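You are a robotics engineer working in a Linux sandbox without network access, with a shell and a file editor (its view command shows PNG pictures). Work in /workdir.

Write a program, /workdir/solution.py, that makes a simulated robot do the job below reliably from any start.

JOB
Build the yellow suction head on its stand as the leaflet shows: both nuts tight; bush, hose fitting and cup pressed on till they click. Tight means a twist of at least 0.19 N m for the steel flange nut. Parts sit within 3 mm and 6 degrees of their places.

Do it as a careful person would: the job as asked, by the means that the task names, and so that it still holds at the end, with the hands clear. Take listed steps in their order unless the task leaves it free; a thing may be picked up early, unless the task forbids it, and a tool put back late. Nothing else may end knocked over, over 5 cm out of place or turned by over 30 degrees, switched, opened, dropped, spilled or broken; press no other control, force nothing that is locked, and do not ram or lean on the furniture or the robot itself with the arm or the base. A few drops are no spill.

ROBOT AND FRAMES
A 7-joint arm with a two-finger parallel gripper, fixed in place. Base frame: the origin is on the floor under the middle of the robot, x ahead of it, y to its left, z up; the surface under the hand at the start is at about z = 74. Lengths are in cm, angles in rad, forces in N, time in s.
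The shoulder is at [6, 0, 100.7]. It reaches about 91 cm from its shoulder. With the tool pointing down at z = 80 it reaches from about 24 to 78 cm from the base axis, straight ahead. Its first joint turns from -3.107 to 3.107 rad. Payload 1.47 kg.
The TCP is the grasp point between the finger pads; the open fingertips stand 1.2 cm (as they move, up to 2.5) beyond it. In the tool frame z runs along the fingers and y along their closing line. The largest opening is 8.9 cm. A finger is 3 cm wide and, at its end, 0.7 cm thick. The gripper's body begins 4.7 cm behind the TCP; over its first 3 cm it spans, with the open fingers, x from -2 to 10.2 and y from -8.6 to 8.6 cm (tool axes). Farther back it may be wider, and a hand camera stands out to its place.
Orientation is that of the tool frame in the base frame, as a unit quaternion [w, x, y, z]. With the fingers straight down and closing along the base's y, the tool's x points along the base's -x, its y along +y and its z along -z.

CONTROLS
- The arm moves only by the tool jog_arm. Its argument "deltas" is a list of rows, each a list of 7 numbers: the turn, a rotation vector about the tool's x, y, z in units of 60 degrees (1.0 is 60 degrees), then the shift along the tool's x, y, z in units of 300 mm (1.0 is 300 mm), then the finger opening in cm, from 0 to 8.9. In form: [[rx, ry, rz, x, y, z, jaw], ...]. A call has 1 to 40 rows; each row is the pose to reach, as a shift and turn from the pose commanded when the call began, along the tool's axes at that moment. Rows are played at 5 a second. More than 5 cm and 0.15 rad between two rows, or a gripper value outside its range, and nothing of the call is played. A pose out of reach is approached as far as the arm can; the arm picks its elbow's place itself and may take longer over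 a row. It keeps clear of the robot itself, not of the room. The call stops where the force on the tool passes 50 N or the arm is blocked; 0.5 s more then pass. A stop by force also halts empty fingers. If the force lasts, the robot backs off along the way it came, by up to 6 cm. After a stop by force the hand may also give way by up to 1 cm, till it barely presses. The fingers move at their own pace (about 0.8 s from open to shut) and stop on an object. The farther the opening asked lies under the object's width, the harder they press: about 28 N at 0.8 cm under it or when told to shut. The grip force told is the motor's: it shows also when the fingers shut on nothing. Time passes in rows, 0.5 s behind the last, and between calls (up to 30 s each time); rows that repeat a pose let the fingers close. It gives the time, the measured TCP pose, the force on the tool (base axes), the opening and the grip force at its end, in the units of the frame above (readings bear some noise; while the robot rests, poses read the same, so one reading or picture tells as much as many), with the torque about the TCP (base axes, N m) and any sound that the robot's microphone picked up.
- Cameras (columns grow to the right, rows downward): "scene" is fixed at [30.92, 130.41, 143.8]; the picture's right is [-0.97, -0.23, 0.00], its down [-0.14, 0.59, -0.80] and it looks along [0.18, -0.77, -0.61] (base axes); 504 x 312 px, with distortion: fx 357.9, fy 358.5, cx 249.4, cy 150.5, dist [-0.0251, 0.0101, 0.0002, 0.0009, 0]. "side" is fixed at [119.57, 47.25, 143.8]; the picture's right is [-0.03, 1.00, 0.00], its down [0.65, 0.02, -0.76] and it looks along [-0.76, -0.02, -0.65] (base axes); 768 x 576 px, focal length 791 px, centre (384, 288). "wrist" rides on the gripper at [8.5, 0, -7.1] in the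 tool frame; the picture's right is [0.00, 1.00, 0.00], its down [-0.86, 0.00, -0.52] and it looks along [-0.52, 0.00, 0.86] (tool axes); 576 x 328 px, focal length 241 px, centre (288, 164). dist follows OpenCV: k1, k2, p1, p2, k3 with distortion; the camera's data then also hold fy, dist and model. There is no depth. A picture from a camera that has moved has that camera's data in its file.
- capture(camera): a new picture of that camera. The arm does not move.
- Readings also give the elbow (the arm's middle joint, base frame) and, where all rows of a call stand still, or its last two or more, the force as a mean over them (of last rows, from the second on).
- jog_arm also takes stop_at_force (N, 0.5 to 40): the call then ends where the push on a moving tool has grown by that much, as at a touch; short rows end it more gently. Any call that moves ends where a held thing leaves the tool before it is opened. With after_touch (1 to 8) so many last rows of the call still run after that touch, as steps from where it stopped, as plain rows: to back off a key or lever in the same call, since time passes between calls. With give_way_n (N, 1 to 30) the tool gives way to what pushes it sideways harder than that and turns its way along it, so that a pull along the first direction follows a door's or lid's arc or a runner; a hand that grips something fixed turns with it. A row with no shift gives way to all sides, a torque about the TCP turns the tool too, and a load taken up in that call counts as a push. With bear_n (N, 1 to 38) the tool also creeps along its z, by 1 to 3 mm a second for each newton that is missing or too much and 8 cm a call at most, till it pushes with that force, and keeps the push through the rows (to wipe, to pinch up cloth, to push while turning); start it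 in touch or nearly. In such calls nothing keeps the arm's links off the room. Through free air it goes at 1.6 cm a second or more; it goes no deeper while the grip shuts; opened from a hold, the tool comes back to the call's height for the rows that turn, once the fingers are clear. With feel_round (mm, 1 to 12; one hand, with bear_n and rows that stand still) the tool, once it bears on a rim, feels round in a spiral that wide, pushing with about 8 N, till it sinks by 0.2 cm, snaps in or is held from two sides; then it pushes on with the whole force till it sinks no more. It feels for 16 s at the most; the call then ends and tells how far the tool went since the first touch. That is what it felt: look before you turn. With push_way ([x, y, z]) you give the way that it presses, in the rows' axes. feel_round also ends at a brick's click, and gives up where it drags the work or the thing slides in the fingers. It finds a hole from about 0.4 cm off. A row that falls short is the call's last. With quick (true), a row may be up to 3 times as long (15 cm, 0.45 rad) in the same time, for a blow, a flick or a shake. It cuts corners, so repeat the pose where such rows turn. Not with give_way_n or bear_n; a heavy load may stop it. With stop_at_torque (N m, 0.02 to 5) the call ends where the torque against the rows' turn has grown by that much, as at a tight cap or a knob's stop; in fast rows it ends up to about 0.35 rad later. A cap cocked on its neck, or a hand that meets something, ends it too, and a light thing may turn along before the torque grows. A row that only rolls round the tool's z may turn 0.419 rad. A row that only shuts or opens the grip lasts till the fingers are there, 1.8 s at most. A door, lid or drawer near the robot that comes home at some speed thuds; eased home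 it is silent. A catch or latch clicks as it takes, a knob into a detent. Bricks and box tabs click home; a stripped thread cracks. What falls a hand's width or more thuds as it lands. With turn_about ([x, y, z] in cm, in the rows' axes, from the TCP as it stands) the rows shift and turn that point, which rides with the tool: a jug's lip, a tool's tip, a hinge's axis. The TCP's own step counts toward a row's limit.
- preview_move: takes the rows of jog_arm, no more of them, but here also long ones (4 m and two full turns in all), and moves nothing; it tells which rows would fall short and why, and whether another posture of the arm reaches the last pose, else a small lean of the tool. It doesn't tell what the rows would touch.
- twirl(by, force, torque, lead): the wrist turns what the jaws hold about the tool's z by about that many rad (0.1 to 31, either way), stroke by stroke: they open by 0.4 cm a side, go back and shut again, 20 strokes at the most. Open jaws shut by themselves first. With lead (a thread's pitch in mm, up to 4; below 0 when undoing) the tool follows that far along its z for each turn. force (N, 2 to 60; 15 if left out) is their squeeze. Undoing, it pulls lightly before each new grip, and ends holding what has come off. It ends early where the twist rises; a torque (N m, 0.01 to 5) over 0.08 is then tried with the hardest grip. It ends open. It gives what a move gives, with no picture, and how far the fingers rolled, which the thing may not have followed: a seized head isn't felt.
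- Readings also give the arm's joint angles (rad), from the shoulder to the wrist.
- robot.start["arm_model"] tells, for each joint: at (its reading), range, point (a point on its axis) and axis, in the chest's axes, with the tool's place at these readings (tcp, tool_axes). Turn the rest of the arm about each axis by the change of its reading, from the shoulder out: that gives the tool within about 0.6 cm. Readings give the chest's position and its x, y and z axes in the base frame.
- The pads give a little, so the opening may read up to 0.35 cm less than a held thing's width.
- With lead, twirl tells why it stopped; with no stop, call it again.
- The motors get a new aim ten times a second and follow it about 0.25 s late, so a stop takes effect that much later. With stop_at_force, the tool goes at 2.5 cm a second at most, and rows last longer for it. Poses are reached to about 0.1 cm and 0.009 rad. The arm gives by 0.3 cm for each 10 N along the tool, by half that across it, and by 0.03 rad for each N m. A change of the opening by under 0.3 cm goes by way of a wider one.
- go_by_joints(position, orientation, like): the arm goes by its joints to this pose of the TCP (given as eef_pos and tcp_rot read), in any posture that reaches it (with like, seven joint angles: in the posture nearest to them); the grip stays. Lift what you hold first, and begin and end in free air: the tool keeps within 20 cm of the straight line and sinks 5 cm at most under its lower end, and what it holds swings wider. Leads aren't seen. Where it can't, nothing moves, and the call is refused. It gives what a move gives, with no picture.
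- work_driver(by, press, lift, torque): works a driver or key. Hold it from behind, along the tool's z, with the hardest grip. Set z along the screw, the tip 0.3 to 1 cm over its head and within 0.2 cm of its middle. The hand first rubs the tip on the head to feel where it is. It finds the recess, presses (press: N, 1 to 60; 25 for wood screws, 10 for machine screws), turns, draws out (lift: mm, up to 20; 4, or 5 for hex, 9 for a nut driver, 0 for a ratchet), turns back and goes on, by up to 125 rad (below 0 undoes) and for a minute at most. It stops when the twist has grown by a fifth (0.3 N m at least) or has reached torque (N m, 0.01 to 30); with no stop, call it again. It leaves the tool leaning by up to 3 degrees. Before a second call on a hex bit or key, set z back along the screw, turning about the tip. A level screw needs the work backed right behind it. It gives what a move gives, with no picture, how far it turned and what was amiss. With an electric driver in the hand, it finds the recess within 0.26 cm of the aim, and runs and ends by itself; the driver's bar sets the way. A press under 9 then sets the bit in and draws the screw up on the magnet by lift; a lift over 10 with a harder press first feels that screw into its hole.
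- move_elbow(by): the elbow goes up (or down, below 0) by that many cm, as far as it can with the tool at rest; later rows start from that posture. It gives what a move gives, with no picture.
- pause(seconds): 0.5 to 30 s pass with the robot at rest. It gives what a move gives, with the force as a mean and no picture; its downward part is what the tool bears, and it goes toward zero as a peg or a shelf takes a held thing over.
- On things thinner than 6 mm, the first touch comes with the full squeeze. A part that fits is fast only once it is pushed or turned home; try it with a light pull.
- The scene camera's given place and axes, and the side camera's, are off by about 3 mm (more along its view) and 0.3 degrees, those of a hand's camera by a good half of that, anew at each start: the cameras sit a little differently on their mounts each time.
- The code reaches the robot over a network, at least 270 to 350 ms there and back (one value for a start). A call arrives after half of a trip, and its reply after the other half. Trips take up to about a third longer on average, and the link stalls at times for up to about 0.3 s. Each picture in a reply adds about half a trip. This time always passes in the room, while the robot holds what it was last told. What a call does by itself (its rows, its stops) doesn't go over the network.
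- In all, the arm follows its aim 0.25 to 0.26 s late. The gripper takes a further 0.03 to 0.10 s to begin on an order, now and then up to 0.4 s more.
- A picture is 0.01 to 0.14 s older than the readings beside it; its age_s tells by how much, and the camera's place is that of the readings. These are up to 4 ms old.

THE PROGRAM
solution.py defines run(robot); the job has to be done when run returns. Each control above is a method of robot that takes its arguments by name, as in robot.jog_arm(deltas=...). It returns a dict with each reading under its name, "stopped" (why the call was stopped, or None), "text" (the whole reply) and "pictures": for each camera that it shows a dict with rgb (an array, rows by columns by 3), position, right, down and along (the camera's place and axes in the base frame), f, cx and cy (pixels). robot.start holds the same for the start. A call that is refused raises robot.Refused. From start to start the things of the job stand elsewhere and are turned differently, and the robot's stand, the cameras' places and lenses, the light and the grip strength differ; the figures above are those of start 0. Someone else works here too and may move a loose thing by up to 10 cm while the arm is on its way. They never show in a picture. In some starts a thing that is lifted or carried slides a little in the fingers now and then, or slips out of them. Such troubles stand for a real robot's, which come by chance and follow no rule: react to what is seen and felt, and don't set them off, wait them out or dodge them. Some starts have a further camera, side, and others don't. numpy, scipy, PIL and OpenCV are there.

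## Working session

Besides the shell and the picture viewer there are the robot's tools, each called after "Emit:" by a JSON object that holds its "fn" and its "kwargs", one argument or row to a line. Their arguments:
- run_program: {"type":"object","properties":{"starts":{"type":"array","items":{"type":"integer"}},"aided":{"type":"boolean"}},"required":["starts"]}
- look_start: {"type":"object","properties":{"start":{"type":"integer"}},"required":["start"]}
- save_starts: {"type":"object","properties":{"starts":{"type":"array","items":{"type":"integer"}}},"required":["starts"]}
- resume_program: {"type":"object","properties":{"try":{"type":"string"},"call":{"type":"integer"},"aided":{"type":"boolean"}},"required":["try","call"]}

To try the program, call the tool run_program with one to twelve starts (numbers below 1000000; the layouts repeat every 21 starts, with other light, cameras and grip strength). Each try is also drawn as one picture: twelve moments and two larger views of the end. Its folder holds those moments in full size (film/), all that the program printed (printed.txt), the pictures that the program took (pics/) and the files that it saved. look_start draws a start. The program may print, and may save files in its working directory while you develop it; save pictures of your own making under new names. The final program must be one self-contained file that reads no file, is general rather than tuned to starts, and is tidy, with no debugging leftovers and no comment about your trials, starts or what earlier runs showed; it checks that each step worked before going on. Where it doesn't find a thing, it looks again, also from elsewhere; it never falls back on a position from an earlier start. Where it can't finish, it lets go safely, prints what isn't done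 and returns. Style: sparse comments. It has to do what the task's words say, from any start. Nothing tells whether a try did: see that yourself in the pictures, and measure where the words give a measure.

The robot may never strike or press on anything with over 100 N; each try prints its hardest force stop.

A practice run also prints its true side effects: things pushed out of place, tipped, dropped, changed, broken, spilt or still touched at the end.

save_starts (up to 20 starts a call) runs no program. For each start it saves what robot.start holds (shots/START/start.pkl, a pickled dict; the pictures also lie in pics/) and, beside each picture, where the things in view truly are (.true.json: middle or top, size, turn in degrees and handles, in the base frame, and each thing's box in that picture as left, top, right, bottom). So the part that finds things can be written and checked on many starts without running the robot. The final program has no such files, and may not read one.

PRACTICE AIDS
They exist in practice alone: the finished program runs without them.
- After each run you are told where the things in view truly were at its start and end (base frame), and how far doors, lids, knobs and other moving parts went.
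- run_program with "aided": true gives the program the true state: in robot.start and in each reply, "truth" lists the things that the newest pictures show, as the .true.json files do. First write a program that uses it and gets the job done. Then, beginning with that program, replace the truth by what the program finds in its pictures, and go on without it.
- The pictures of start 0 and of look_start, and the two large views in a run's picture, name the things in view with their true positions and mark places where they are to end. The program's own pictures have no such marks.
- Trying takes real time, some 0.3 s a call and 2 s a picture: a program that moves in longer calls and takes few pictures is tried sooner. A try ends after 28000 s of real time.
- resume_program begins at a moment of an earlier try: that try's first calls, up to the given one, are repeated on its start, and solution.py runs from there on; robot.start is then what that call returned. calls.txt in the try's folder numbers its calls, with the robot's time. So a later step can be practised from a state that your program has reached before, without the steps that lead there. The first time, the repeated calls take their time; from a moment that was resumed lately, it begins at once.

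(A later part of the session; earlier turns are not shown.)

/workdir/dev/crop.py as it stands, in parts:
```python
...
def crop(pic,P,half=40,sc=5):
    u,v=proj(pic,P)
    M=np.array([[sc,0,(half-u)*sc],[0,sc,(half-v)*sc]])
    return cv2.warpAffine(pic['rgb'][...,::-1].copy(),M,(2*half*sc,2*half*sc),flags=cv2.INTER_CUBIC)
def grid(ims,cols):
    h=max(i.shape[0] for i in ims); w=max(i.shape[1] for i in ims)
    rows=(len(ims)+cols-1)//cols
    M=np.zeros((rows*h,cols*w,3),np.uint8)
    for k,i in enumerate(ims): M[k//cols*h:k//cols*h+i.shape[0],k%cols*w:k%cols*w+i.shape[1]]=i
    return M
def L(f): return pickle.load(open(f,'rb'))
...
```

Emit:
{"fn": "run_program", "kwargs": {
  "starts": [0,1,5,6,8,9,12,14,16,18,19,20],
  "aided": true
}}

```text
start 0: the program ran to its end; ended at 33 s after 22 calls; force stops 0; side effects: none; picture: runs/008_start0/film.png
truly, at the start (base frame, cm): flange disc middle [57.6, 22.3, 75.2], turned -35.0 degrees; suction arm middle [36.0, 50.6, 76.1], turned 45.0 degrees; cup stem middle [67.0, 30.9, 76.9], turned 95.0 degrees; steel flange nut middle [41.6, 36.6, 75.5], turned 57.0 degrees; steel flange nut middle [59.3, 43.7, 75.1], turned 134.0 degrees; guide bush middle [47.6, 27.0, 75.8], turned 26.0 degrees; hose fitting middle [65.6, 39.9, 75.4], turned -94.0 degrees; suction cup middle [72.2, 36.0, 75.1], turned -57.0 degrees; flange stand middle [49.4, 40.7, 78.7], turned -45.0 degrees; suction head board middle [48.8, 38.2, 75.5], turned -45.0 degrees; suction head leaflet middle [19.1, 66.7, 85.1], turned -45.0 degrees; riser block middle [64.5, 14.6, 75.4], turned -43.0 degrees
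truly, at the end (base frame, cm): flange disc middle [57.6, 22.3, 75.2], turned -35.0 degrees; suction arm middle [36.0, 50.6, 76.1], turned 45.0 degrees; cup stem middle [67.0, 30.9, 76.9], turned 95.0 degrees; steel flange nut middle [41.6, 36.6, 75.5], turned 57.0 degrees; steel flange nut middle [59.3, 43.7, 75.1], turned 134.0 degrees; guide bush middle [47.6, 27.0, 75.8], turned 26.0 degrees; hose fitting middle [65.6, 39.9, 75.4], turned -94.0 degrees; suction cup middle [72.2, 36.0, 75.1], turned -57.0 degrees; flange stand middle [49.4, 40.7, 78.7], turned -45.0 degrees; suction head board middle [48.8, 38.2, 75.5], turned -45.0 degrees; grey spacer middle [71.0, 47.5, 74.8], turned -45.0 degrees; grey spacer middle [75.1, 51.7, 74.8], turned -45.0 degrees; metal card middle [76.2, 46.7, 74.3], turned -45.0 degrees; metal card middle [76.2, 46.7, 74.2], turned -45.0 degrees; metal card middle [76.2, 46.7, 74.1], turned -46.0 degrees; metal card middle [76.2, 46.6, 74.0], turned -45.0 degrees

start 1: the program ran to its end; ended at 35 s after 22 calls; force stops 0; side effects: none; picture: runs/008_start1/film.png
truly, at the start (base frame, cm): flange disc middle [57.6, 22.3, 75.2], turned -35.0 degrees; suction arm middle [36.0, 50.6, 76.1], turned 45.0 degrees; cup stem middle [65.1, 31.4, 76.9], turned -96.0 degrees; steel flange nut middle [47.3, 31.2, 75.5], turned -4.0 degrees; steel flange nut middle [60.0, 44.1, 74.7], turned 116.0 degrees; guide bush middle [73.6, 34.5, 75.0], turned -81.0 degrees; hose fitting middle [62.1, 35.2, 76.2], turned -9.0 degrees; suction cup middle [54.1, 53.7, 75.1], turned -2.0 degrees; riser block middle [64.5, 14.6, 75.4], turned -43.0 degrees; suction head board middle [48.8, 38.2, 75.5], turned -45.0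 degrees; flange stand middle [49.4, 40.7, 78.7], turned -45.0 degrees
truly, at the end (base frame, cm): flange disc middle [57.6, 22.3, 75.2], turned -35.0 degrees; suction arm middle [36.0, 50.6, 76.1], turned 45.0 degrees; cup stem middle [65.1, 31.4, 76.9], turned -96.0 degrees; steel flange nut middle [47.3, 31.2, 75.5], turned -4.0 degrees; steel flange nut middle [60.0, 44.1, 74.7], turned 116.0 degrees; guide bush middle [73.6, 34.5, 75.0], turned -81.0 degrees; hose fitting middle [62.1, 35.2, 76.2], turned -9.0 degrees; suction cup middle [54.1, 53.7, 75.1], turned -2.0 degrees; flange stand middle [49.4, 40.7, 78.7], turned -45.0 degrees; suction head board middle [48.8, 38.2, 75.5], turned -45.0 degrees; grey spacer middle [71.0, 47.5, 74.8], turned -45.0 degrees; grey spacer middle [75.1, 51.7, 74.8], turned -45.0 degrees; metal card middle [76.2, 46.7, 74.3], turned -45.0 degrees; suction head leaflet middle [19.3, 66.4, 85.1], turned -44.0 degrees; riser block middle [64.5, 14.6, 75.4], turned -43.0 degrees; engraved slate coaster middle [48.1, 78.3, 74.3], turned -34.0 degrees

start 5: the program ran to its end; ended at 34 s after 22 calls; force stops 0; side effects: none; picture: runs/008_start5/film.png
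truly, at the start (base frame, cm): flange disc middle [54.1, 18.8, 75.2], turned -35.0 degrees; suction arm middle [32.4, 47.0, 76.1], turned 45.0 degrees; cup stem middle [53.3, 27.2, 76.9], turned -127.0 degrees; steel flange nut middle [30.3, 35.6, 75.5], turned -28.0 degrees; steel flange nut middle [45.9, 23.6, 75.5], turned -60.0 degrees; guide bush middle [42.2, 27.8, 75.8], turned -175.0 degrees; hose fitting middle [51.3, 44.0, 75.4], turned -115.0 degrees; suction cup middle [64.8, 28.5, 75.9], turned -14.0 degrees; suction head leaflet middle [15.6, 63.1, 85.1], turned -45.0 degrees; flange stand middle [45.9, 37.1, 78.7], turned -45.0 degrees; suction head board middle [45.2, 34.7, 75.5], turned -45.0 degrees
truly, at the end (base frame, cm): flange disc middle [54.1, 18.8, 75.2], turned -35.0 degrees; suction arm middle [32.4, 47.0, 76.1], turned 45.0 degrees; cup stem middle [53.3, 27.2, 76.9], turned -127.0 degrees; steel flange nut middle [30.3, 35.6, 75.5], turned -28.0 degrees; steel flange nut middle [45.9, 23.6, 75.5], turned -60.0 degrees; guide bush middle [42.2, 27.8, 75.8], turned -175.0 degrees; hose fitting middle [51.3, 44.0, 75.4], turned -115.0 degrees; suction cup middle [64.8, 28.5, 75.9], turned -14.0 degrees; flange stand middle [45.9, 37.1, 78.7], turned -45.0 degrees; suction head board middle [45.2, 34.7, 75.5], turned -45.0 degrees; grey spacer middle [67.4, 43.9, 74.8], turned -45.0 degrees; grey spacer middle [71.6, 48.1, 74.8], turned -45.0 degrees; metal card middle [72.6, 43.2, 74.3], turned -45.0 degrees; suction head leaflet middle [15.6, 63.1, 85.1], turned -45.0 degrees; riser block middle [60.9, 11.1, 75.4], turned -43.0 degrees; engraved slate coaster middle [44.5, 74.8, 74.3], turned -34.0 degrees

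start 6: the program ran to its end; ended at 35 s after 22 calls; force stops 0; side effects: none; picture: runs/008_start6/film.png
truly, at the start (base frame, cm): flange disc middle [47.0, 25.8, 75.2], turned -35.0 degrees; suction arm middle [25.4, 54.1, 76.1], turned 45.0 degrees; cup stem middle [56.8, 37.1, 76.9], turned 121.0 degrees; steel flange nut middle [46.2, 50.5, 75.1], turned 138.0 degrees; steel flange nut middle [53.8, 46.6, 74.7], turned -177.0 degrees; guide bush middle [37.3, 33.7, 75.8], turned 120.0 degrees; hose fitting middle [40.9, 52.4, 76.2], turned -54.0 degrees; suction cup middle [51.7, 31.6, 75.9], turned -28.0 degrees; flange stand middle [38.8, 44.2, 78.7], turned -45.0 degrees; suction head board middle [38.2, 41.7, 75.5], turned -45.0 degrees; suction head leaflet middle [8.5, 70.5, 85.1], turned -47.0 degrees
truly, at the end (base frame, cm): flange disc middle [47.0, 25.8, 75.2], turned -35.0 degrees; suction arm middle [25.4, 54.1, 76.1], turned 45.0 degrees; cup stem middle [56.8, 37.1, 76.9], turned 121.0 degrees; steel flange nut middle [46.2, 50.5, 75.1], turned 138.0 degrees; steel flange nut middle [53.8, 46.6, 74.7], turned -177.0 degrees; guide bush middle [37.3, 33.7, 75.8], turned 120.0 degrees; hose fitting middle [40.9, 52.4, 76.2], turned -54.0 degrees; suction cup middle [51.7, 31.6, 75.9], turned -28.0 degrees; flange stand middle [38.8, 44.2, 78.7], turned -45.0 degrees; suction head board middle [38.2, 41.7, 75.5], turned -45.0 degrees; grey spacer middle [60.4, 51.0, 74.8], turned -45.0 degrees; metal card middle [65.5, 50.2, 74.3], turned -45.0 degrees; grey spacer middle [64.5, 55.2, 74.8], turned -45.0 degrees; riser block middle [53.9, 18.1, 75.4], turned -43.0 degrees; engraved slate coaster middle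 [37.4, 81.9, 74.3], turned -34.0 degrees; suction head leaflet middle [8.5, 70.5, 85.1], turned -47.0 degrees

start 8: the program ran to its end; ended at 32 s after 22 calls; force stops 0; side effects: none; picture: runs/008_start8/film.png
truly, at the start (base frame, cm): flange disc middle [43.3, 32.0, 75.2], turned 131.0 degrees; suction arm middle [21.8, 57.6, 76.1], turned 45.0 degrees; cup stem middle [34.3, 59.1, 76.9], turned 134.0 degrees; steel flange nut middle [38.8, 56.4, 75.0], turned -71.0 degrees; steel flange nut middle [53.8, 45.1, 74.7], turned 86.0 degrees; guide bush middle [27.4, 44.8, 75.8], turned 56.0 degrees; hose fitting middle [53.7, 34.9, 76.2], turned 122.0 degrees; suction cup middle [49.2, 50.6, 75.1], turned 18.0 degrees; flange stand middle [35.3, 47.7, 78.7], turned -45.0 degrees; suction head board middle [34.6, 45.3, 75.5], turned -45.0 degrees; suction head leaflet middle [4.1, 73.8, 85.1], turned -44.0 degrees
truly, at the end (base frame, cm): flange disc middle [43.3, 32.0, 75.2], turned 131.0 degrees; suction arm middle [21.8, 57.6, 76.1], turned 45.0 degrees; cup stem middle [34.3, 59.1, 76.9], turned 134.0 degrees; steel flange nut middle [38.8, 56.4, 75.0], turned -71.0 degrees; steel flange nut middle [53.8, 45.1, 74.7], turned 86.0 degrees; guide bush middle [27.4, 44.8, 75.8], turned 56.0 degrees; hose fitting middle [53.7, 34.9, 76.2], turned 122.0 degrees; suction cup middle [49.2, 50.6, 75.1], turned 18.0 degrees; flange stand middle [35.3, 47.7, 78.7], turned -45.0 degrees; suction head board middle [34.6, 45.3, 75.5], turned -45.0 degrees; grey spacer middle [56.8, 54.5, 74.8], turned -45.0 degrees; metal card middle [62.0, 53.8, 74.3], turned -45.0 degrees; grey spacer middle [61.0, 58.7, 74.8], turned -45.0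 degrees; riser block middle [50.3, 21.7, 75.4], turned -43.0 degrees; engraved slate coaster middle [33.9, 85.4, 74.3], turned -34.0 degrees; bubble wrap sleeve middle [34.1, 85.9, 74.0]

start 9: the program ran to its end; ended at 36 s after 22 calls; force stops 0; side effects: none; picture: runs/008_start9/film.png
truly, at the start (base frame, cm): flange disc middle [48.1, 20.7, 75.2], turned 133.0 degrees; suction arm middle [32.4, 47.0, 76.1], turned 45.0 degrees; cup stem middle [60.0, 41.3, 76.1], turned -47.0 degrees; steel flange nut middle [34.9, 30.0, 75.1], turned 142.0 degrees; steel flange nut middle [57.7, 31.4, 75.5], turned 115.0 degrees; guide bush middle [64.9, 33.0, 75.0], turned -147.0 degrees; hose fitting middle [47.4, 47.7, 75.4], turned -79.0 degrees; suction cup middle [54.7, 27.2, 75.9], turned 45.0 degrees; flange stand middle [45.9, 37.1, 78.7], turned -45.0 degrees; suction head board middle [45.2, 34.7, 75.5], turned -45.0 degrees; riser block middle [60.9, 11.1, 75.4], turned -43.0 degrees; grey spacer middle [67.4, 43.9, 74.8], turned -45.0 degrees
truly, at the end (base frame, cm): flange disc middle [48.1, 20.7, 75.2], turned 133.0 degrees; suction arm middle [32.4, 47.0, 76.1], turned 45.0 degrees; cup stem middle [60.0, 41.3, 76.1], turned -47.0 degrees; steel flange nut middle [34.9, 30.0, 75.1], turned 142.0 degrees; steel flange nut middle [57.7, 31.4, 75.5], turned 115.0 degrees; guide bush middle [64.9, 33.0, 75.0], turned -147.0 degrees; hose fitting middle [47.4, 47.7, 75.4], turned -79.0 degrees; suction cup middle [54.7, 27.2, 75.9], turned 45.0 degrees; flange stand middle [45.9, 37.1, 78.7], turned -45.0 degrees; suction head board middle [45.2, 34.7, 75.5], turned -45.0 degrees; grey spacer middle [67.4, 43.9, 74.8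], turned -45.0 degrees; grey spacer middle [71.6, 48.1, 74.8], turned -45.0 degrees; metal card middle [72.6, 43.2, 74.3], turned -45.0 degrees; metal card middle [72.7, 43.1, 74.0], turned -45.0 degrees; riser block middle [60.9, 11.1, 75.4], turned -43.0 degrees; suction head leaflet middle [16.8, 64.7, 85.1], turned -44.0 degrees

start 12: the program ran to its end; ended at 33 s after 22 calls; force stops 0; side effects: none; picture: runs/008_start12/film.png
truly, at the start (base frame, cm): flange disc middle [40.9, 27.7, 75.2], turned 92.0 degrees; suction arm middle [21.8, 57.6, 76.1], turned 45.0 degrees; cup stem middle [30.0, 42.2, 76.9], turned 94.0 degrees; steel flange nut middle [21.3, 44.8, 75.5], turned -114.0 degrees; steel flange nut middle [44.5, 54.1, 74.7], turned 134.0 degrees; guide bush middle [47.8, 36.8, 75.8], turned 111.0 degrees; hose fitting middle [39.3, 58.5, 74.8], turned -25.0 degrees; suction cup middle [54.6, 39.2, 75.9], turned -80.0 degrees; riser block middle [50.3, 21.7, 75.4], turned -43.0 degrees; jig plate middle [65.3, 15.7, 77.1], turned -45.0 degrees; card jig board middle [65.0, 14.9, 75.1], turned -45.0 degrees; brass clamp nut middle [70.6, 0.6, 75.5], turned -45.0 degrees; end stop middle [74.6, 4.6, 75.8], turned -50.0 degrees
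truly, at the end (base frame, cm): flange disc middle [40.9, 27.7, 75.2], turned 92.0 degrees; suction arm middle [21.8, 57.6, 76.1], turned 45.0 degrees; cup stem middle [30.0, 42.2, 76.9], turned 94.0 degrees; steel flange nut middle [21.3, 44.8, 75.5], turned -114.0 degrees; steel flange nut middle [44.5, 54.1, 74.7], turned 134.0 degrees; guide bush middle [47.8, 36.8, 75.8], turned 111.0 degrees; hose fitting middle [39.3, 58.5, 74.8], turned -25.0 degrees; suction cup middle [54.6, 39.2, 75.9], turned -80.0 degrees; flange stand middle [35.3, 47.7, 78.7], turned -45.0 degrees; suction head board middle [34.6, 45.3, 75.5], turned -45.0 degrees; grey spacer middle [56.8, 54.5, 74.8], turned -45.0 degrees; metal card middle [62.0, 53.8, 74.3], turned -45.0 degrees; metal card middle [62.1, 53.8, 74.2], turned -45.0 degrees; metal card middle [62.1, 53.7, 74.0], turned -45.0 degrees; grey spacer middle [61.0, 58.7, 74.8], turned -45.0 degrees; riser block middle [50.3, 21.7, 75.4], turned -43.0 degrees

start 14: the program ran to its end; ended at 34 s after 22 calls; force stops 0; side effects: none; picture: runs/008_start14/film.png
truly, at the start (base frame, cm): flange disc middle [57.6, 22.3, 75.2], turned -35.0 degrees; suction arm middle [36.0, 50.6, 76.1], turned 45.0 degrees; cup stem middle [36.5, 35.4, 76.1], turned -121.0 degrees; steel flange nut middle [37.6, 39.8, 75.5], turned -45.0 degrees; steel flange nut middle [59.8, 42.3, 75.0], turned -68.0 degrees; guide bush middle [64.0, 38.9, 75.0], turned -180.0 degrees; hose fitting middle [56.5, 47.0, 75.4], turned 1.0 degrees; suction cup middle [49.7, 29.1, 75.9], turned 160.0 degrees; riser block middle [64.5, 14.6, 75.4], turned -43.0 degrees; suction head board middle [48.8, 38.2, 75.5], turned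 -45.0 degrees; flange stand middle [49.4, 40.7, 78.7], turned -45.0 degrees
truly, at the end (base frame, cm): flange disc middle [57.6, 22.3, 75.2], turned -35.0 degrees; suction arm middle [36.0, 50.6, 76.1], turned 45.0 degrees; cup stem middle [36.5, 35.4, 76.1], turned -121.0 degrees; steel flange nut middle [37.6, 39.8, 75.5], turned -45.0 degrees; steel flange nut middle [59.8, 42.3, 75.0], turned -68.0 degrees; guide bush middle [64.0, 38.9, 75.0], turned -180.0 degrees; hose fitting middle [56.5, 47.0, 75.4], turned 1.0 degrees; suction cup middle [49.7, 29.1, 75.9], turned 160.0 degrees; flange stand middle [49.4, 40.7, 78.7], turned -45.0 degrees; suction head board middle [48.8, 38.2, 75.5], turned -45.0 degrees; grey spacer middle [71.0, 47.5, 74.8], turned -45.0 degrees; grey spacer middle [75.1, 51.7, 74.8], turned -45.0 degrees; metal card middle [76.2, 46.7, 74.3], turned -45.0 degrees; metal card middle [76.2, 46.7, 74.2], turned -45.0 degrees; metal card middle [76.2, 46.7, 74.1], turned -46.0 degrees; metal card middle [76.2, 46.6, 74.0], turned -45.0 degrees

start 16: the program ran to its end; ended at 34 s after 22 calls; force stops 0; side effects: none; picture: runs/008_start16/film.png
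truly, at the start (base frame, cm): flange disc middle [50.5, 29.4, 75.2], turned -35.0 degrees; suction arm middle [28.9, 57.6, 76.1], turned 45.0 degrees; cup stem middle [63.6, 44.4, 76.1], turned -123.0 degrees; steel flange nut middle [27.6, 45.5, 75.5], turned -132.0 degrees; steel flange nut middle [57.2, 44.8, 75.1], turned 153.0 degrees; guide bush middle [51.4, 52.3, 75.0], turned 78.0 degrees; hose fitting middle [62.7, 37.7, 76.2], turned -115.0 degrees; suction cup middle [38.7, 36.9, 75.9], turned -69.0 degrees; flange stand middle [42.3, 47.7, 78.7], turned -45.0 degrees; suction head board middle [41.7, 45.3, 75.5], turned -45.0 degrees
truly, at the end (base frame, cm): flange disc middle [50.5, 29.4, 75.2], turned -35.0 degrees; suction arm middle [28.9, 57.6, 76.1], turned 45.0 degrees; cup stem middle [63.6, 44.4, 76.1], turned -123.0 degrees; steel flange nut middle [27.6, 45.5, 75.5], turned -132.0 degrees; steel flange nut middle [57.2, 44.8, 75.1], turned 153.0 degrees; guide bush middle [51.4, 52.3, 75.0], turned 78.0 degrees; hose fitting middle [62.7, 37.7, 76.2], turned -115.0 degrees; suction cup middle [38.7, 36.9, 75.9], turned -69.0 degrees; flange stand middle [42.3, 47.7, 78.7], turned -45.0 degrees; suction head board middle [41.7, 45.3, 75.5], turned -45.0 degrees; grey spacer middle [63.9, 54.6, 74.8], turned -45.0 degrees; metal card middle [69.1, 53.8, 74.3], turned -45.0 degrees; grey spacer middle [68.1, 58.7, 74.8], turned -45.0 degrees; riser block middle [57.4, 21.7, 75.4], turned -43.0 degrees; engraved slate coaster middle [41.0, 85.4, 74.3], turned -34.0 degrees; suction head leaflet middle [12.0, 73.7, 85.1], turned -45.0 degrees

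start 18: the program ran to its end; ended at 32 s after 22 calls; force stops 0; side effects: none; picture: runs/008_start18/film.png
truly, at the start (base frame, cm): flange disc middle [48.8, 21.1, 75.2], turned -98.0 degrees; suction arm middle [28.9, 50.6, 76.1], turned 45.0 degrees; cup stem middle [57.1, 43.1, 76.1], turned -162.0 degrees; steel flange nut middle [32.0, 40.2, 75.5], turned 56.0 degrees; steel flange nut middle [44.6, 51.0, 75.1], turned -49.0 degrees; guide bush middle [64.2, 34.5, 75.0], turned -171.0 degrees; hose fitting middle [56.7, 24.2, 76.2], turned 160.0 degrees; suction cup middle [55.9, 30.5, 75.9], turned 78.0 degrees; suction head leaflet middle [14.6, 70.5, 85.1], turned -45.0 degrees; flange stand middle [42.3, 40.7, 78.7], turned -45.0 degrees
truly, at the end (base frame, cm): flange disc middle [48.8, 21.1, 75.2], turned -98.0 degrees; suction arm middle [28.9, 50.6, 76.1], turned 45.0 degrees; cup stem middle [57.1, 43.1, 76.1], turned -162.0 degrees; steel flange nut middle [32.0, 40.2, 75.5], turned 56.0 degrees; steel flange nut middle [44.6, 51.0, 75.1], turned -49.0 degrees; guide bush middle [64.2, 34.5, 75.0], turned -171.0 degrees; hose fitting middle [56.7, 24.2, 76.2], turned 160.0 degrees; suction cup middle [55.9, 30.5, 75.9], turned 78.0 degrees; flange stand middle [42.3, 40.7, 78.7], turned -45.0 degrees; suction head board middle [41.7, 38.2, 75.5], turned -45.0 degrees; grey spacer middle [63.9, 47.5, 74.8], turned -45.0 degrees; grey spacer middle [68.1, 51.7, 74.8], turned -45.0 degrees; metal card middle [69.1, 46.7, 74.3], turned -45.0 degrees; metal card middle [69.1, 46.7, 74.2], turned -45.0 degrees; metal card middle [69.1, 46.6, 74.0], turned -45.0 degrees; riser block middle [57.4, 14.6, 75.4],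 turned -43.0 degrees

start 19: the program ran to its end; ended at 35 s after 22 calls; force stops 0; side effects: none; picture: runs/008_start19/film.png
truly, at the start (base frame, cm): flange disc middle [50.5, 22.3, 75.2], turned -35.0 degrees; suction arm middle [28.9, 50.6, 76.1], turned 45.0 degrees; cup stem middle [59.8, 34.1, 76.9], turned 132.0 degrees; steel flange nut middle [27.1, 37.7, 75.1], turned 174.0 degrees; steel flange nut middle [34.8, 35.5, 75.5], turned -45.0 degrees; guide bush middle [43.3, 27.0, 75.8], turned -45.0 degrees; hose fitting middle [49.7, 43.9, 76.2], turned -37.0 degrees; suction cup middle [57.7, 42.1, 75.1], turned 5.0 degrees; riser block middle [57.4, 14.6, 75.4], turned -43.0 degrees; suction head board middle [41.7, 38.2, 75.5], turned -45.0 degrees; flange stand middle [42.3, 40.7, 78.7], turned -45.0 degrees
truly, at the end (base frame, cm): flange disc middle [50.5, 22.3, 75.2], turned -35.0 degrees; suction arm middle [28.9, 50.6, 76.1], turned 45.0 degrees; cup stem middle [59.8, 34.1, 76.9], turned 132.0 degrees; steel flange nut middle [27.1, 37.7, 75.1], turned 174.0 degrees; steel flange nut middle [34.8, 35.5, 75.5], turned -45.0 degrees; guide bush middle [43.3, 27.0, 75.8], turned -45.0 degrees; hose fitting middle [49.7, 43.9, 76.2], turned -37.0 degrees; suction cup middle [57.7, 42.1, 75.1], turned 5.0 degrees; flange stand middle [42.3, 40.7, 78.7], turned -45.0 degrees; suction head board middle [41.7, 38.2, 75.5], turned -45.0 degrees; grey spacer middle [63.9, 47.5, 74.8], turned -45.0 degrees; grey spacer middle [68.1, 51.7, 74.8], turned -45.0 degrees; metal card middle [69.1, 46.7, 74.3], turned -45.0 degrees; metal card middle [69.1, 46.7, 74.2], turned -45.0 degrees; metal card middle [69.1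, 46.6, 74.0], turned -45.0 degrees; suction head leaflet middle [12.0, 66.7, 85.1], turned -45.0 degrees

start 20: the program ran to its end; ended at 35 s after 22 calls; force stops 0; side effects: none; picture: runs/008_start20/film.png
truly, at the start (base frame, cm): flange disc middle [43.5, 36.4, 75.2], turned -35.0 degrees; suction arm middle [21.8, 64.7, 76.1], turned 45.0 degrees; cup stem middle [37.7, 69.5, 76.1], turned -130.0 degrees; steel flange nut middle [34.3, 41.6, 75.5], turned 59.0 degrees; steel flange nut middle [55.7, 44.7, 75.5], turned -28.0 degrees; guide bush middle [49.5, 57.8, 75.0], turned -9.0 degrees; hose fitting middle [50.5, 38.6, 76.2], turned 135.0 degrees; suction cup middle [39.1, 64.1, 75.1], turned 115.0 degrees; flange stand middle [35.3, 54.8, 78.7], turned -45.0 degrees; suction head board middle [34.6, 52.3, 75.5], turned -45.0 degrees
truly, at the end (base frame, cm): flange disc middle [43.5, 36.4, 75.2], turned -35.0 degrees; suction arm middle [21.8, 64.7, 76.1], turned 45.0 degrees; cup stem middle [37.7, 69.5, 76.1], turned -130.0 degrees; steel flange nut middle [34.3, 41.6, 75.5], turned 59.0 degrees; steel flange nut middle [55.7, 44.7, 75.5], turned -28.0 degrees; guide bush middle [49.5, 57.8, 75.0], turned -9.0 degrees; hose fitting middle [50.5, 38.6, 76.2], turned 135.0 degrees; suction cup middle [39.1, 64.1, 75.1], turned 115.0 degrees; flange stand middle [35.3, 54.8, 78.7], turned -45.0 degrees; suction head board middle [34.6, 52.3, 75.5], turned -45.0 degrees; grey spacer middle [56.8, 61.6, 74.8], turned -45.0 degrees; metal card middle [62.0, 60.8, 74.3], turned -45.0 degrees; metal card middle [62.1, 60.7, 74.0], turned -45.0 degrees; riser block middle [50.3, 28.7, 75.4], turned -43.0 degrees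; grey spacer middle [61.0, 65.8, 74.8], turned -45.0 degrees; engraved slate coaster middle [33.9, 92.5, 74.3], turned -34.0 degrees
```

```bash
cd /workdir; ls runs; python3 -c "
exec(open('dev/crop.py').read())
import glob
ims=[L(f)['pic']['rgb'][...,::-1] for f in sorted(glob.glob('runs/008*/sv4.pkl'))]
cv2.imwrite('v/a.png',grid(ims,3))
"
```

```text
002_start1
004_start0
005_start3
006_start15
007_start12
007_start13
007_start4
007_start6
008_start0
008_start1
008_start12
008_start14
008_start16
008_start18
008_start19
008_start20
008_start5
008_start6
008_start8
008_start9
```

View /workdir/v/a.png

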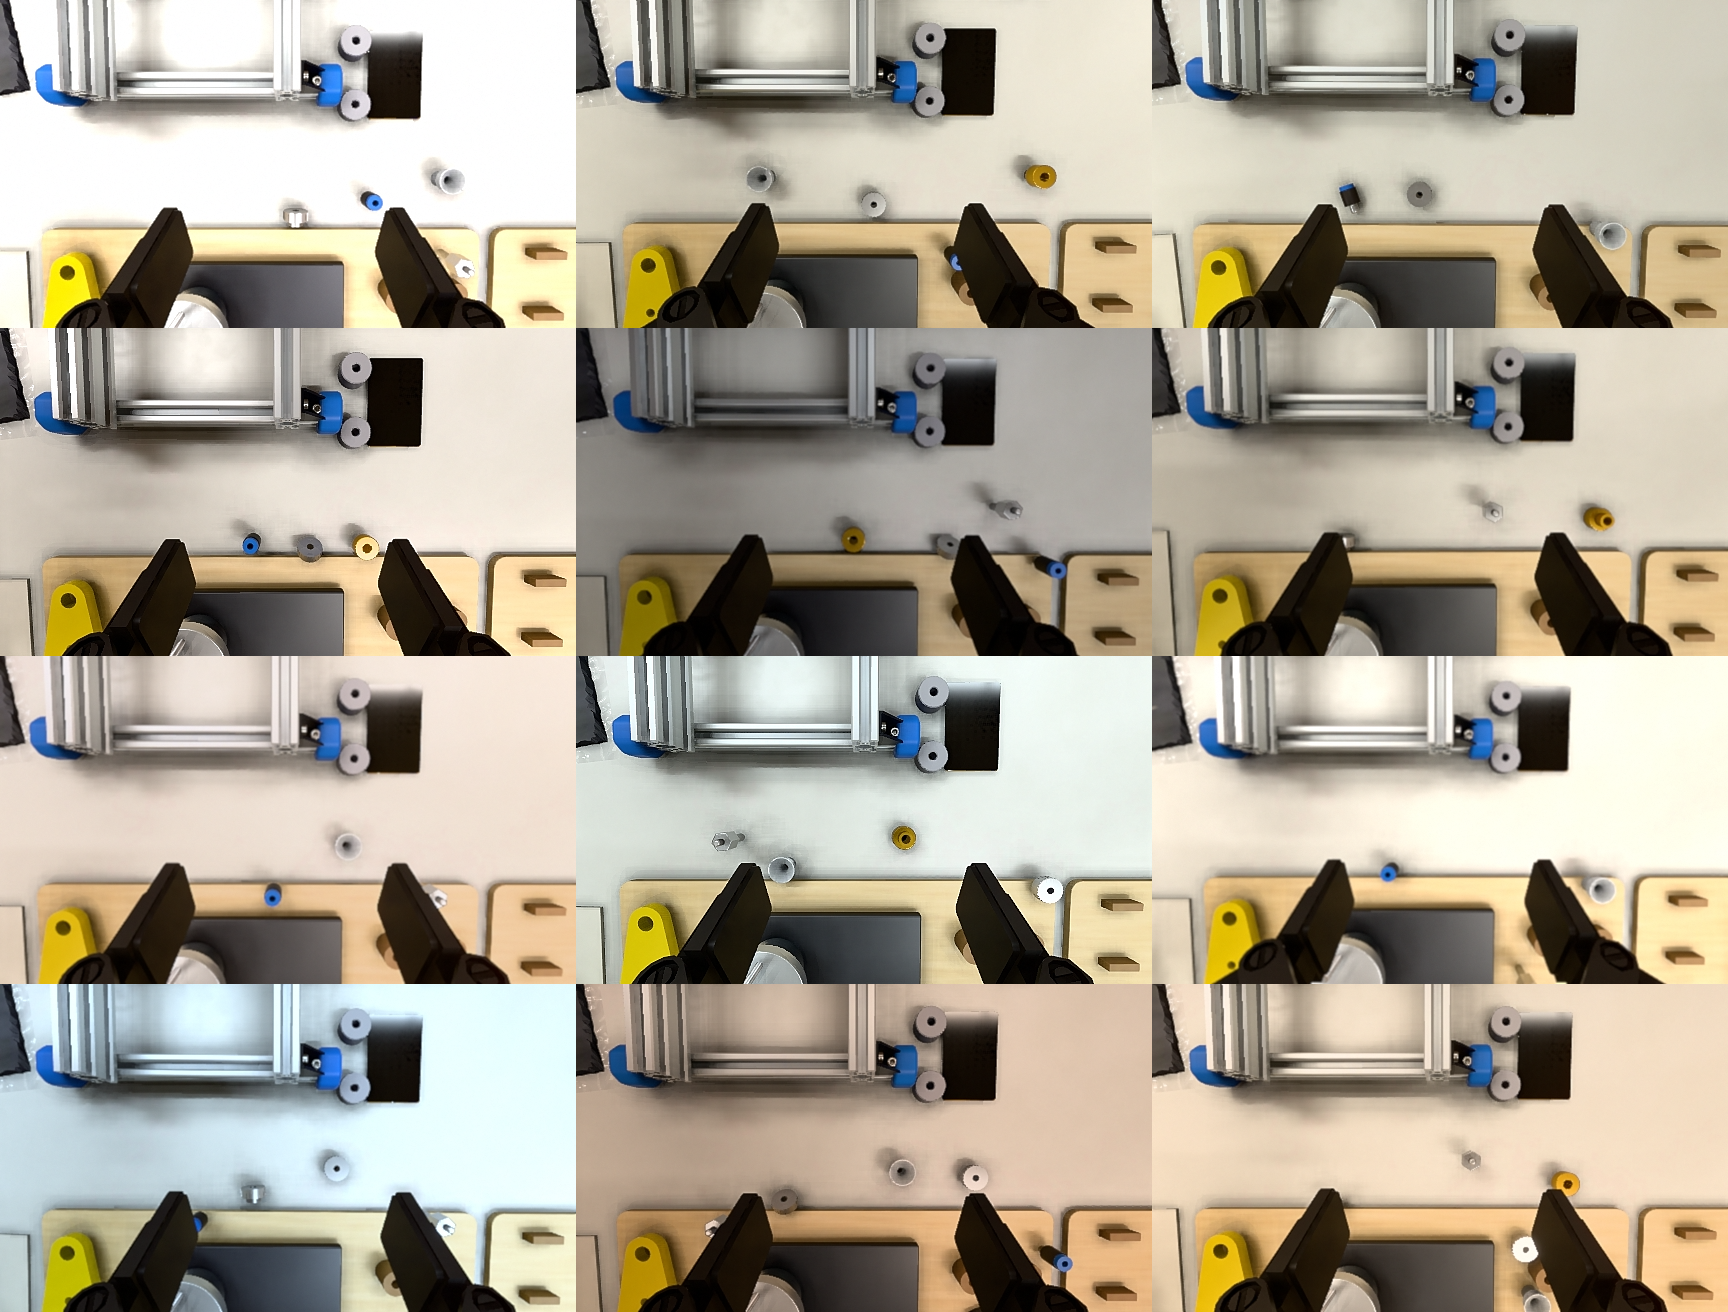

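```bash
cd /workdir; mkdir -p src; cat > src/a_geom.py <<'E'
"""Builds the yellow suction head on its stand. Lengths are in cm, forces in N."""
import cv2
import numpy as np
from scipy.optimize import least_squares
from scipy.spatial.transform import Rotation

UP = np.array([0.0, 0.0, 1.0])


class Trouble(Exception):
    pass


def unit(v):
    v = np.asarray(v, float)
    return v / np.maximum(np.linalg.norm(v, axis=-1, keepdims=True), 1e-9)


def turn(vector):
    return Rotation.from_rotvec(vector).as_matrix()


def turn_of(matrix):
    return Rotation.from_matrix(matrix).as_rotvec()


def yawed(angle):
    c, s = np.cos(angle), np.sin(angle)
    return np.array([[c, -s, 0], [s, c, 0], [0, 0, 1.0]])


def wrap(angle, period=2 * np.pi):
    return (angle + period / 2) % period - period / 2


def heading(v):
    return np.arctan2(v[1], v[0])


def apart(a, b):
    return np.hypot(a[0] - b[0], a[1] - b[1])


def between(a, b):
    return np.arccos(np.clip(np.dot(a, b), -1, 1))


def tilted(yaw, tilt):
    """A frame whose z leans by tilt toward yaw."""
    return yawed(yaw) @ turn([0, tilt, 0])


def pointing(yaw, pitch=0.0):
    """Tool down, its camera toward yaw; a positive pitch lifts the camera."""
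    return yawed(yaw) @ np.diag([1.0, -1.0, -1.0]) @ turn([0, pitch, 0])


def ring(radius, z=0.0, spacing=0.1):
    a = np.linspace(0, 2 * np.pi, max(12, int(2 * np.pi * radius / spacing)), endpoint=False)
    c, s = np.cos(a), np.sin(a)
    return np.c_[radius * c, radius * s, np.full(len(a), z)], np.c_[-s, c, 0 * a]


class Turned:
    """A round part, given by the (radius, z) outline of its half section."""

    def __init__(self, section, spacing=0.1):
        self.section = np.array(section, float)
        self.spacing = spacing
        self.radius = self.section[:, 0].max()
        self.low, self.high = self.section[:, 1].min(), self.section[:, 1].max()
        cells = np.round((self.section - [0, self.low]) * 100).astype(np.int32) + [0, 5]
        solid = cv2.fillPoly(np.zeros(cells.max(0)[::-1] + 6, np.uint8), [cells], 1)
        self.solid = cv2.erode(solid, np.ones((3, 3), np.uint8)) > 0
        self.outlines = {}

    def contains(self, points):
        r = np.minimum(np.hypot(points[..., 0], points[..., 1]) * 100, self.solid.shape[1] - 1)
        z = np.clip((points[..., 2] - self.low) * 100 + 5.5, 0, self.solid.shape[0] - 1)
        return self.solid[z.astype(int), r.astype(int)]

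    def outline_at(self, degrees):
        eye = tilted(0, np.radians(degrees))[:, 2]
        pieces = [ring(r, z, self.spacing) for r, z in self.section if r > 0]
        for (r0, z0), (r1, z1) in zip(self.section, self.section[1:]):
            if z1 - z0 < 0.15 or abs((r1 - r0) * eye[2]) >= (z1 - z0) * eye[0]:
                continue
            graze = np.arccos((r1 - r0) * eye[2] / ((z1 - z0) * eye[0]))
            count = max(2, int((z1 - z0) / self.spacing))
            share = (np.arange(count)[:, None] + 0.5) / count
            for a in (graze, -graze):
                p0, p1 = yawed(a) @ [r0, 0, z0], yawed(a) @ [r1, 0, z1]
                pieces.append((p0 + share * (p1 - p0), np.tile(unit(p1 - p0), (count, 1))))
        points, tangents = (np.vstack(x) for x in zip(*pieces))
        rays = points[:, None] + np.arange(0.04, 2 * self.radius + 2, 0.04)[:, None] * eye
        seen = ~self.contains(rays).any(1)
        return points[seen], tangents[seen]

    def outline(self, eye):
        """The edge points and their tangents that show from eye, in the part's frame."""
        degrees = 3 * round(np.degrees(between(unit(eye), UP)) / 3)
        if degrees not in self.outlines:
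            self.outlines[degrees] = self.outline_at(degrees)
        spin = yawed(heading(eye)).T
        return tuple(x @ spin for x in self.outlines[degrees])

    def drop(self, axis):
        """How far the lowest point lies under the origin."""
        return np.max(self.section[:, 0] * np.hypot(*axis[:2]) - self.section[:, 1] * axis[2])


class Plate:
    """A flat part whose top is at z = 0: the hull of some circles, with holes."""

    def __init__(self, circles, thickness, holes=(), spacing=0.25):
        self.spacing, self.thickness = spacing, thickness
        cloud = np.vstack([ring(r, 0, 0.02)[0][:, :2] + (x, y) for x, y, r in circles])
        hull = cloud[cv2.convexHull(cloud.astype(np.float32), returnPoints=False)[:, 0]]
        hull = np.vstack([hull, hull[:1]])
        way = np.r_[0, np.cumsum(np.linalg.norm(np.diff(hull, axis=0), axis=1))]
        at = np.arange(0, way[-1], spacing)
        self.rim = np.c_[np.interp(at, way, hull[:, 0]), np.interp(at, way, hull[:, 1]), 0 * at]
        self.along = unit(np.roll(self.rim, -1, 0) - np.roll(self.rim, 1, 0))
        self.holes = [(ring(r)[0] + (x, y, 0), ring(r)[1]) for x, y, r in holes]

    def outline(self, eye):
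        facing = np.sum((eye - self.rim) * np.cross(self.along, UP), axis=1) > 0
        pieces = [(self.rim - np.outer(facing * self.thickness, UP), self.along), *self.holes]
        return tuple(np.vstack(x) for x in zip(*pieces))


def oblong(x0, x1, y0, y1, radius):
    return [(x, y, radius) for x in (x0 + radius, x1 - radius) for y in (y0 + radius, y1 - radius)]


def fingertip(opening):
    """How far the fingertips stand beyond the TCP."""
    return np.sqrt(5.47 ** 2 - (opening / 2 - 0.9) ** 2) - 2.94


def finger_boxes(opening):
    y, z = opening / 2, fingertip(opening)
    one = [((-1.5, 1.5), (y, y + 0.7), (z - 3.8, z)),
           ((-1.0, 1.0), (y + 0.4, y + 1.35), (z - 4.0, z - 0.6)),
           ((-1.5, 1.5), (y - 0.1, y + 2.0), (z - 5.4, z - 3.7)),
           ((-1.5, 1.5), (y + 0.5, y + 3.3), (z - 7.0, z - 4.9)),
           ((-0.7, 0.7), (y + 2.0, y + 4.6), (z - 8.5, z - 5.8))]
    return one + [(xs, (-ys[1], -ys[0]), zs) for xs, ys, zs in one]


def box_points(box, spacing):
    axes = [np.linspace(a, b, int((b - a) / spacing) + 2) for a, b in box]
    return np.stack(np.meshgrid(*axes), -1).reshape(-1, 3)


E
cat > src/b_view.py <<'E'
LENS_AT = np.array([8.5, 0.0, -7.1])
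LENS_AXES = np.array([[0, 1, 0], [-0.8558, 0, -0.5174], [-0.5174, 0, 0.8558]]).T


class View:
    """A picture of the hand camera. mount corrects the camera's place and turn."""

    def __init__(self, picture, opening, mount):
        self.given = (np.array(picture["position"], float),
                      np.array([picture[k] for k in ("right", "down", "along")], float).T)
        self.f = picture["f"]
        self.middle = np.array([picture["cx"], picture["cy"]]) - 0.5
        self.remount(mount)
        self.rgb = np.asarray(picture["rgb"], np.float32)
        self.free = np.ones(self.rgb.shape[:2], np.uint8)
        for box in finger_boxes(opening):
            seen = (box_points(box, 9) - LENS_AT) @ LENS_AXES
            corners = np.round(self.middle + self.f * seen[:, :2] / seen[:, 2:]).astype(np.int32)
            cv2.fillConvexPoly(self.free, cv2.convexHull(corners), 0)
        self.free = cv2.erode(self.free, np.ones((11, 11), np.uint8), borderValue=0)
        level = np.percentile(self.rgb.mean(2)[self.free > 0], 75)
        smooth = cv2.GaussianBlur(self.rgb * (200 / max(level, 60)), (0, 0), 0.6)
        self.gx = cv2.Scharr(smooth, -1, 1, 0, scale=1 / 32)
        self.gy = cv2.Scharr(smooth, -1, 0, 1, scale=1 / 32)
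        xx, yy, xy = (self.gx ** 2).mean(2), (self.gy ** 2).mean(2), (self.gx * self.gy).mean(2)
        norm = self.free / (xx + yy + 0.4 * cv2.GaussianBlur(xx + yy, (0, 0), 1.5) + 4.0 ** 2)
        self.edges = np.dstack([(xx - yy) * norm, 2 * xy * norm]).astype(np.float32)

    def remount(self, mount):
        place, axes = self.given
        self.eye, self.axes = place + axes @ mount[:3], axes @ turn(mount[3:6])

    def project(self, points):
        seen = (points - self.eye) @ self.axes
        return self.middle + self.f * seen[..., :2] / np.maximum(seen[..., 2:], 0.5)

    def read(self, image, pixels):
        pixels = np.asarray(pixels, np.float32)
        flat = pixels.reshape(-1, pixels.shape[-2] if pixels.ndim > 1 else 1, 2)
        values = cv2.remap(image, flat, None, cv2.INTER_LINEAR)
        return values.reshape(pixels.shape[:-1] + image.shape[2:])

    def shows(self, points):
        return self.read(self.free, self.project(points)) > 0

    def trace(self, shape, axes, origin):
        """A shape's outline: its own points, their pixels, normals and lengths in pixels."""
        points, tangents = shape.outline(np.linalg.solve(axes, self.eye - origin))
        pixels = self.project(points @ axes.T + origin)
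        step = self.project((points + 0.01 * tangents) @ axes.T + origin) - pixels
        return points, pixels, unit(step[:, ::-1] * [1, -1]), 10 * np.hypot(*step.T)

    def nearest_edges(self, pixels, normals, reach):
        """Along each normal: the offset of the best edge, its weight and its bright side."""
        steps = np.arange(-reach - 0.5, reach + 0.6, 0.5)
        probes = pixels[:, None] + steps[:, None] * normals[:, None]
        gx, gy = self.read(self.gx, probes), self.read(self.gy, probes)
        nx, ny = normals.T[:, :, None, None]
        across, along = gx * nx + gy * ny, gx * ny - gy * nx
        size = np.sqrt((across ** 2).mean(2))
        peak = (size[:, 1:-1] >= size[:, :-2]) & (size[:, 1:-1] > size[:, 2:])
        merit = peak * np.sqrt(size[:, 1:-1]) * np.exp(-0.7 * (steps[1:-1] / reach) ** 2)
        rows, best = np.arange(len(pixels)), merit.argmax(1) + 1
        a, b, c = (size[rows, best + k] for k in (-1, 0, 1))
        offset = steps[best] + np.clip(0.25 * (a - c) / np.minimum(a - 2 * b + c, -1e-6), -0.5, 0.5)
        weight = b ** 2 / (b ** 2 + 4 * (along[rows, best] ** 2).mean(1) + 8.0 ** 2)
        weight *= peak.any(1) * self.read(self.free, pixels)
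        return offset, weight, np.sign(across[rows, best].sum(1))


def doubled(normals):
    nx, ny = normals.T
    return np.c_[nx * nx - ny * ny, 2 * nx * ny]


def support(views, bodies):
    """The share of the bodies' outlines that lies on edges in the pictures."""
    found = total = 1e-6
    for view in views:
        for body in bodies:
            _, pixels, normals, lengths = view.trace(*body)
            found += lengths @ np.sum(view.read(view.edges, pixels) * doubled(normals), axis=1)
            total += lengths @ view.read(view.free, pixels)
    return found / total


def refine(views, build, start, spread, reaches=(3, 2, 1.5, 1.5), remount=False):
    """Moves the bodies of build(x) onto the edges; with remount, x ends with the camera's mount."""
    x, spread = np.array(start, float), np.array(spread, float)
    for reach in reaches:
        terms = []
        for view in views:
            if remount:
                view.remount(x[-6:])
            for index, body in enumerate(build(x)):
                points, pixels, normals, _ = view.trace(*body)
                offset, weight, bright = view.nearest_edges(pixels, normals, reach)
                good = weight > 0.1
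                terms.append((view, index, points[good], normals[good],
                              (np.sum(pixels * normals, axis=1) + offset)[good],
                              weight[good], bright[good]))
        weights = np.concatenate([t[5] for t in terms])
        bright = np.concatenate([t[6] for t in terms])

        def misfit(values):
            bodies = build(values)
            if remount:
                for each in views:
                    each.remount(values[-6:])
            return np.concatenate([
                np.sum(v.project(p @ bodies[i][1].T + bodies[i][2]) * n, axis=1) - aim
                for v, i, p, n, aim, _, _ in terms])

        errors = misfit(x)
        # The last column is the bloom that shifts every edge toward its dark side.
        slopes = np.column_stack([(misfit(x + d) - errors) * 100 for d in np.diag(spread / 100)]
                                 + [0.3 * bright])
        prior = np.r_[(x - start) / spread, 0]
        step = np.zeros(len(prior))
        for _ in range(6):
            w = weights / (1 + ((errors + slopes @ step) / (0.3 * reach)) ** 2) ** 2
            step = -np.linalg.solve(slopes.T @ (slopes * w[:, None]) + np.eye(len(step)),
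                                    slopes.T @ (w * errors) + prior)
        x = x + step[:-1] * spread
    if remount:
        for view in views:
            view.remount(x[-6:])
    refine.last = (np.sqrt(np.sum(w * (errors + slopes @ step) ** 2) / w.sum()), step[-1] * 0.3)
    return x


E
cat > dev/vis.py <<'E'
import glob,json,pickle,sys,time
for f in sorted(glob.glob('src/[a-c]_*.py')): exec(open(f).read())
exec(open('dev/crop.py').read())
np.set_printoptions(precision=3, suppress=True, linewidth=170)
U=unit([1,-1,0]); V=unit([1,1,0])
LAY={int(k):v for k,v in json.load(open('dev/layouts.json')).items()}
def load(pat,mount=np.zeros(6)):
    vs=[]
    for f in sorted(glob.glob(pat)):
        d=L(f); v=View(d['pic'],d['w'] or 8.9,mount); v.name=f; v.truth=d['truth']; vs.append(v)
    return vs
def over(view,bodies,sc=3,c=None,half=None):
    im=cv2.resize(view.rgb[...,::-1].astype(np.uint8),None,fx=sc,fy=sc,interpolation=cv2.INTER_CUBIC)
    for b in bodies:
        _,px,_,_=view.trace(*b)
        for u,v in (px+0.5)*sc-0.5:
            if abs(u)<1e4 and abs(v)<1e4: cv2.circle(im,(int(u*16),int(v*16)),10,(0,0,255),-1,cv2.LINE_AA,4)
    if c is not None:
        u,v=(view.project(np.array(c,float))+0.5)*sc
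        im=cv2.warpAffine(im,np.array([[1,0,round(half*sc-u)],[0,1,round(half*sc-v)]],float),(2*half*sc,2*half*sc))
    return im
def ortho(view,c,z,u0,u1,v0,v1,ppc=20,st=1):
    us=np.arange(u0*ppc,u1*ppc)/ppc; vs=np.arange(v1*ppc,v0*ppc,-1)/ppc
    P=np.array([c[0],c[1],z])+us[None,:,None]*U+vs[:,None,None]*V
    im=view.read(view.rgb,view.project(P))[...,::-1].astype(np.uint8).copy()
    for a in range(u0,u1,st):
        for b in range(v0,v1,st):
            cv2.circle(im,(int((a-u0)*ppc),int((v1-b)*ppc)),2 if a%5==0 and b%5==0 else 1,(255,0,0) if a%5==0 and b%5==0 else (0,0,255),-1)
    return im
E
python3 -c "
exec(open('dev/vis.py').read())
vs=load('runs/008_start14/sv*.pkl')
S=np.array([49.4,40.7,0])
v=vs[1]; im=over(v,[],2); im[cv2.resize(v.free,None,fx=2,fy=2)==0]//=2
a=ortho(vs[0],S,76.6,-24,0,-12,10,ppc=25); b=ortho(vs[1],S,75.5,-12,12,-12,10,ppc=25); c=ortho(vs[2],S,76.4,8,32,-12,10,ppc=25)
e=(np.linalg.norm(v.edges,axis=2)*255).astype(np.uint8); e=cv2.cvtColor(e,cv2.COLOR_GRAY2BGR)
cv2.imwrite('v/a.png',grid([a,b,c,cv2.resize(im,(600,342)),e,cv2.resize(over(vs[7],[],1),(600,342))],3)[:900])
"
```

```text
(no output)
```

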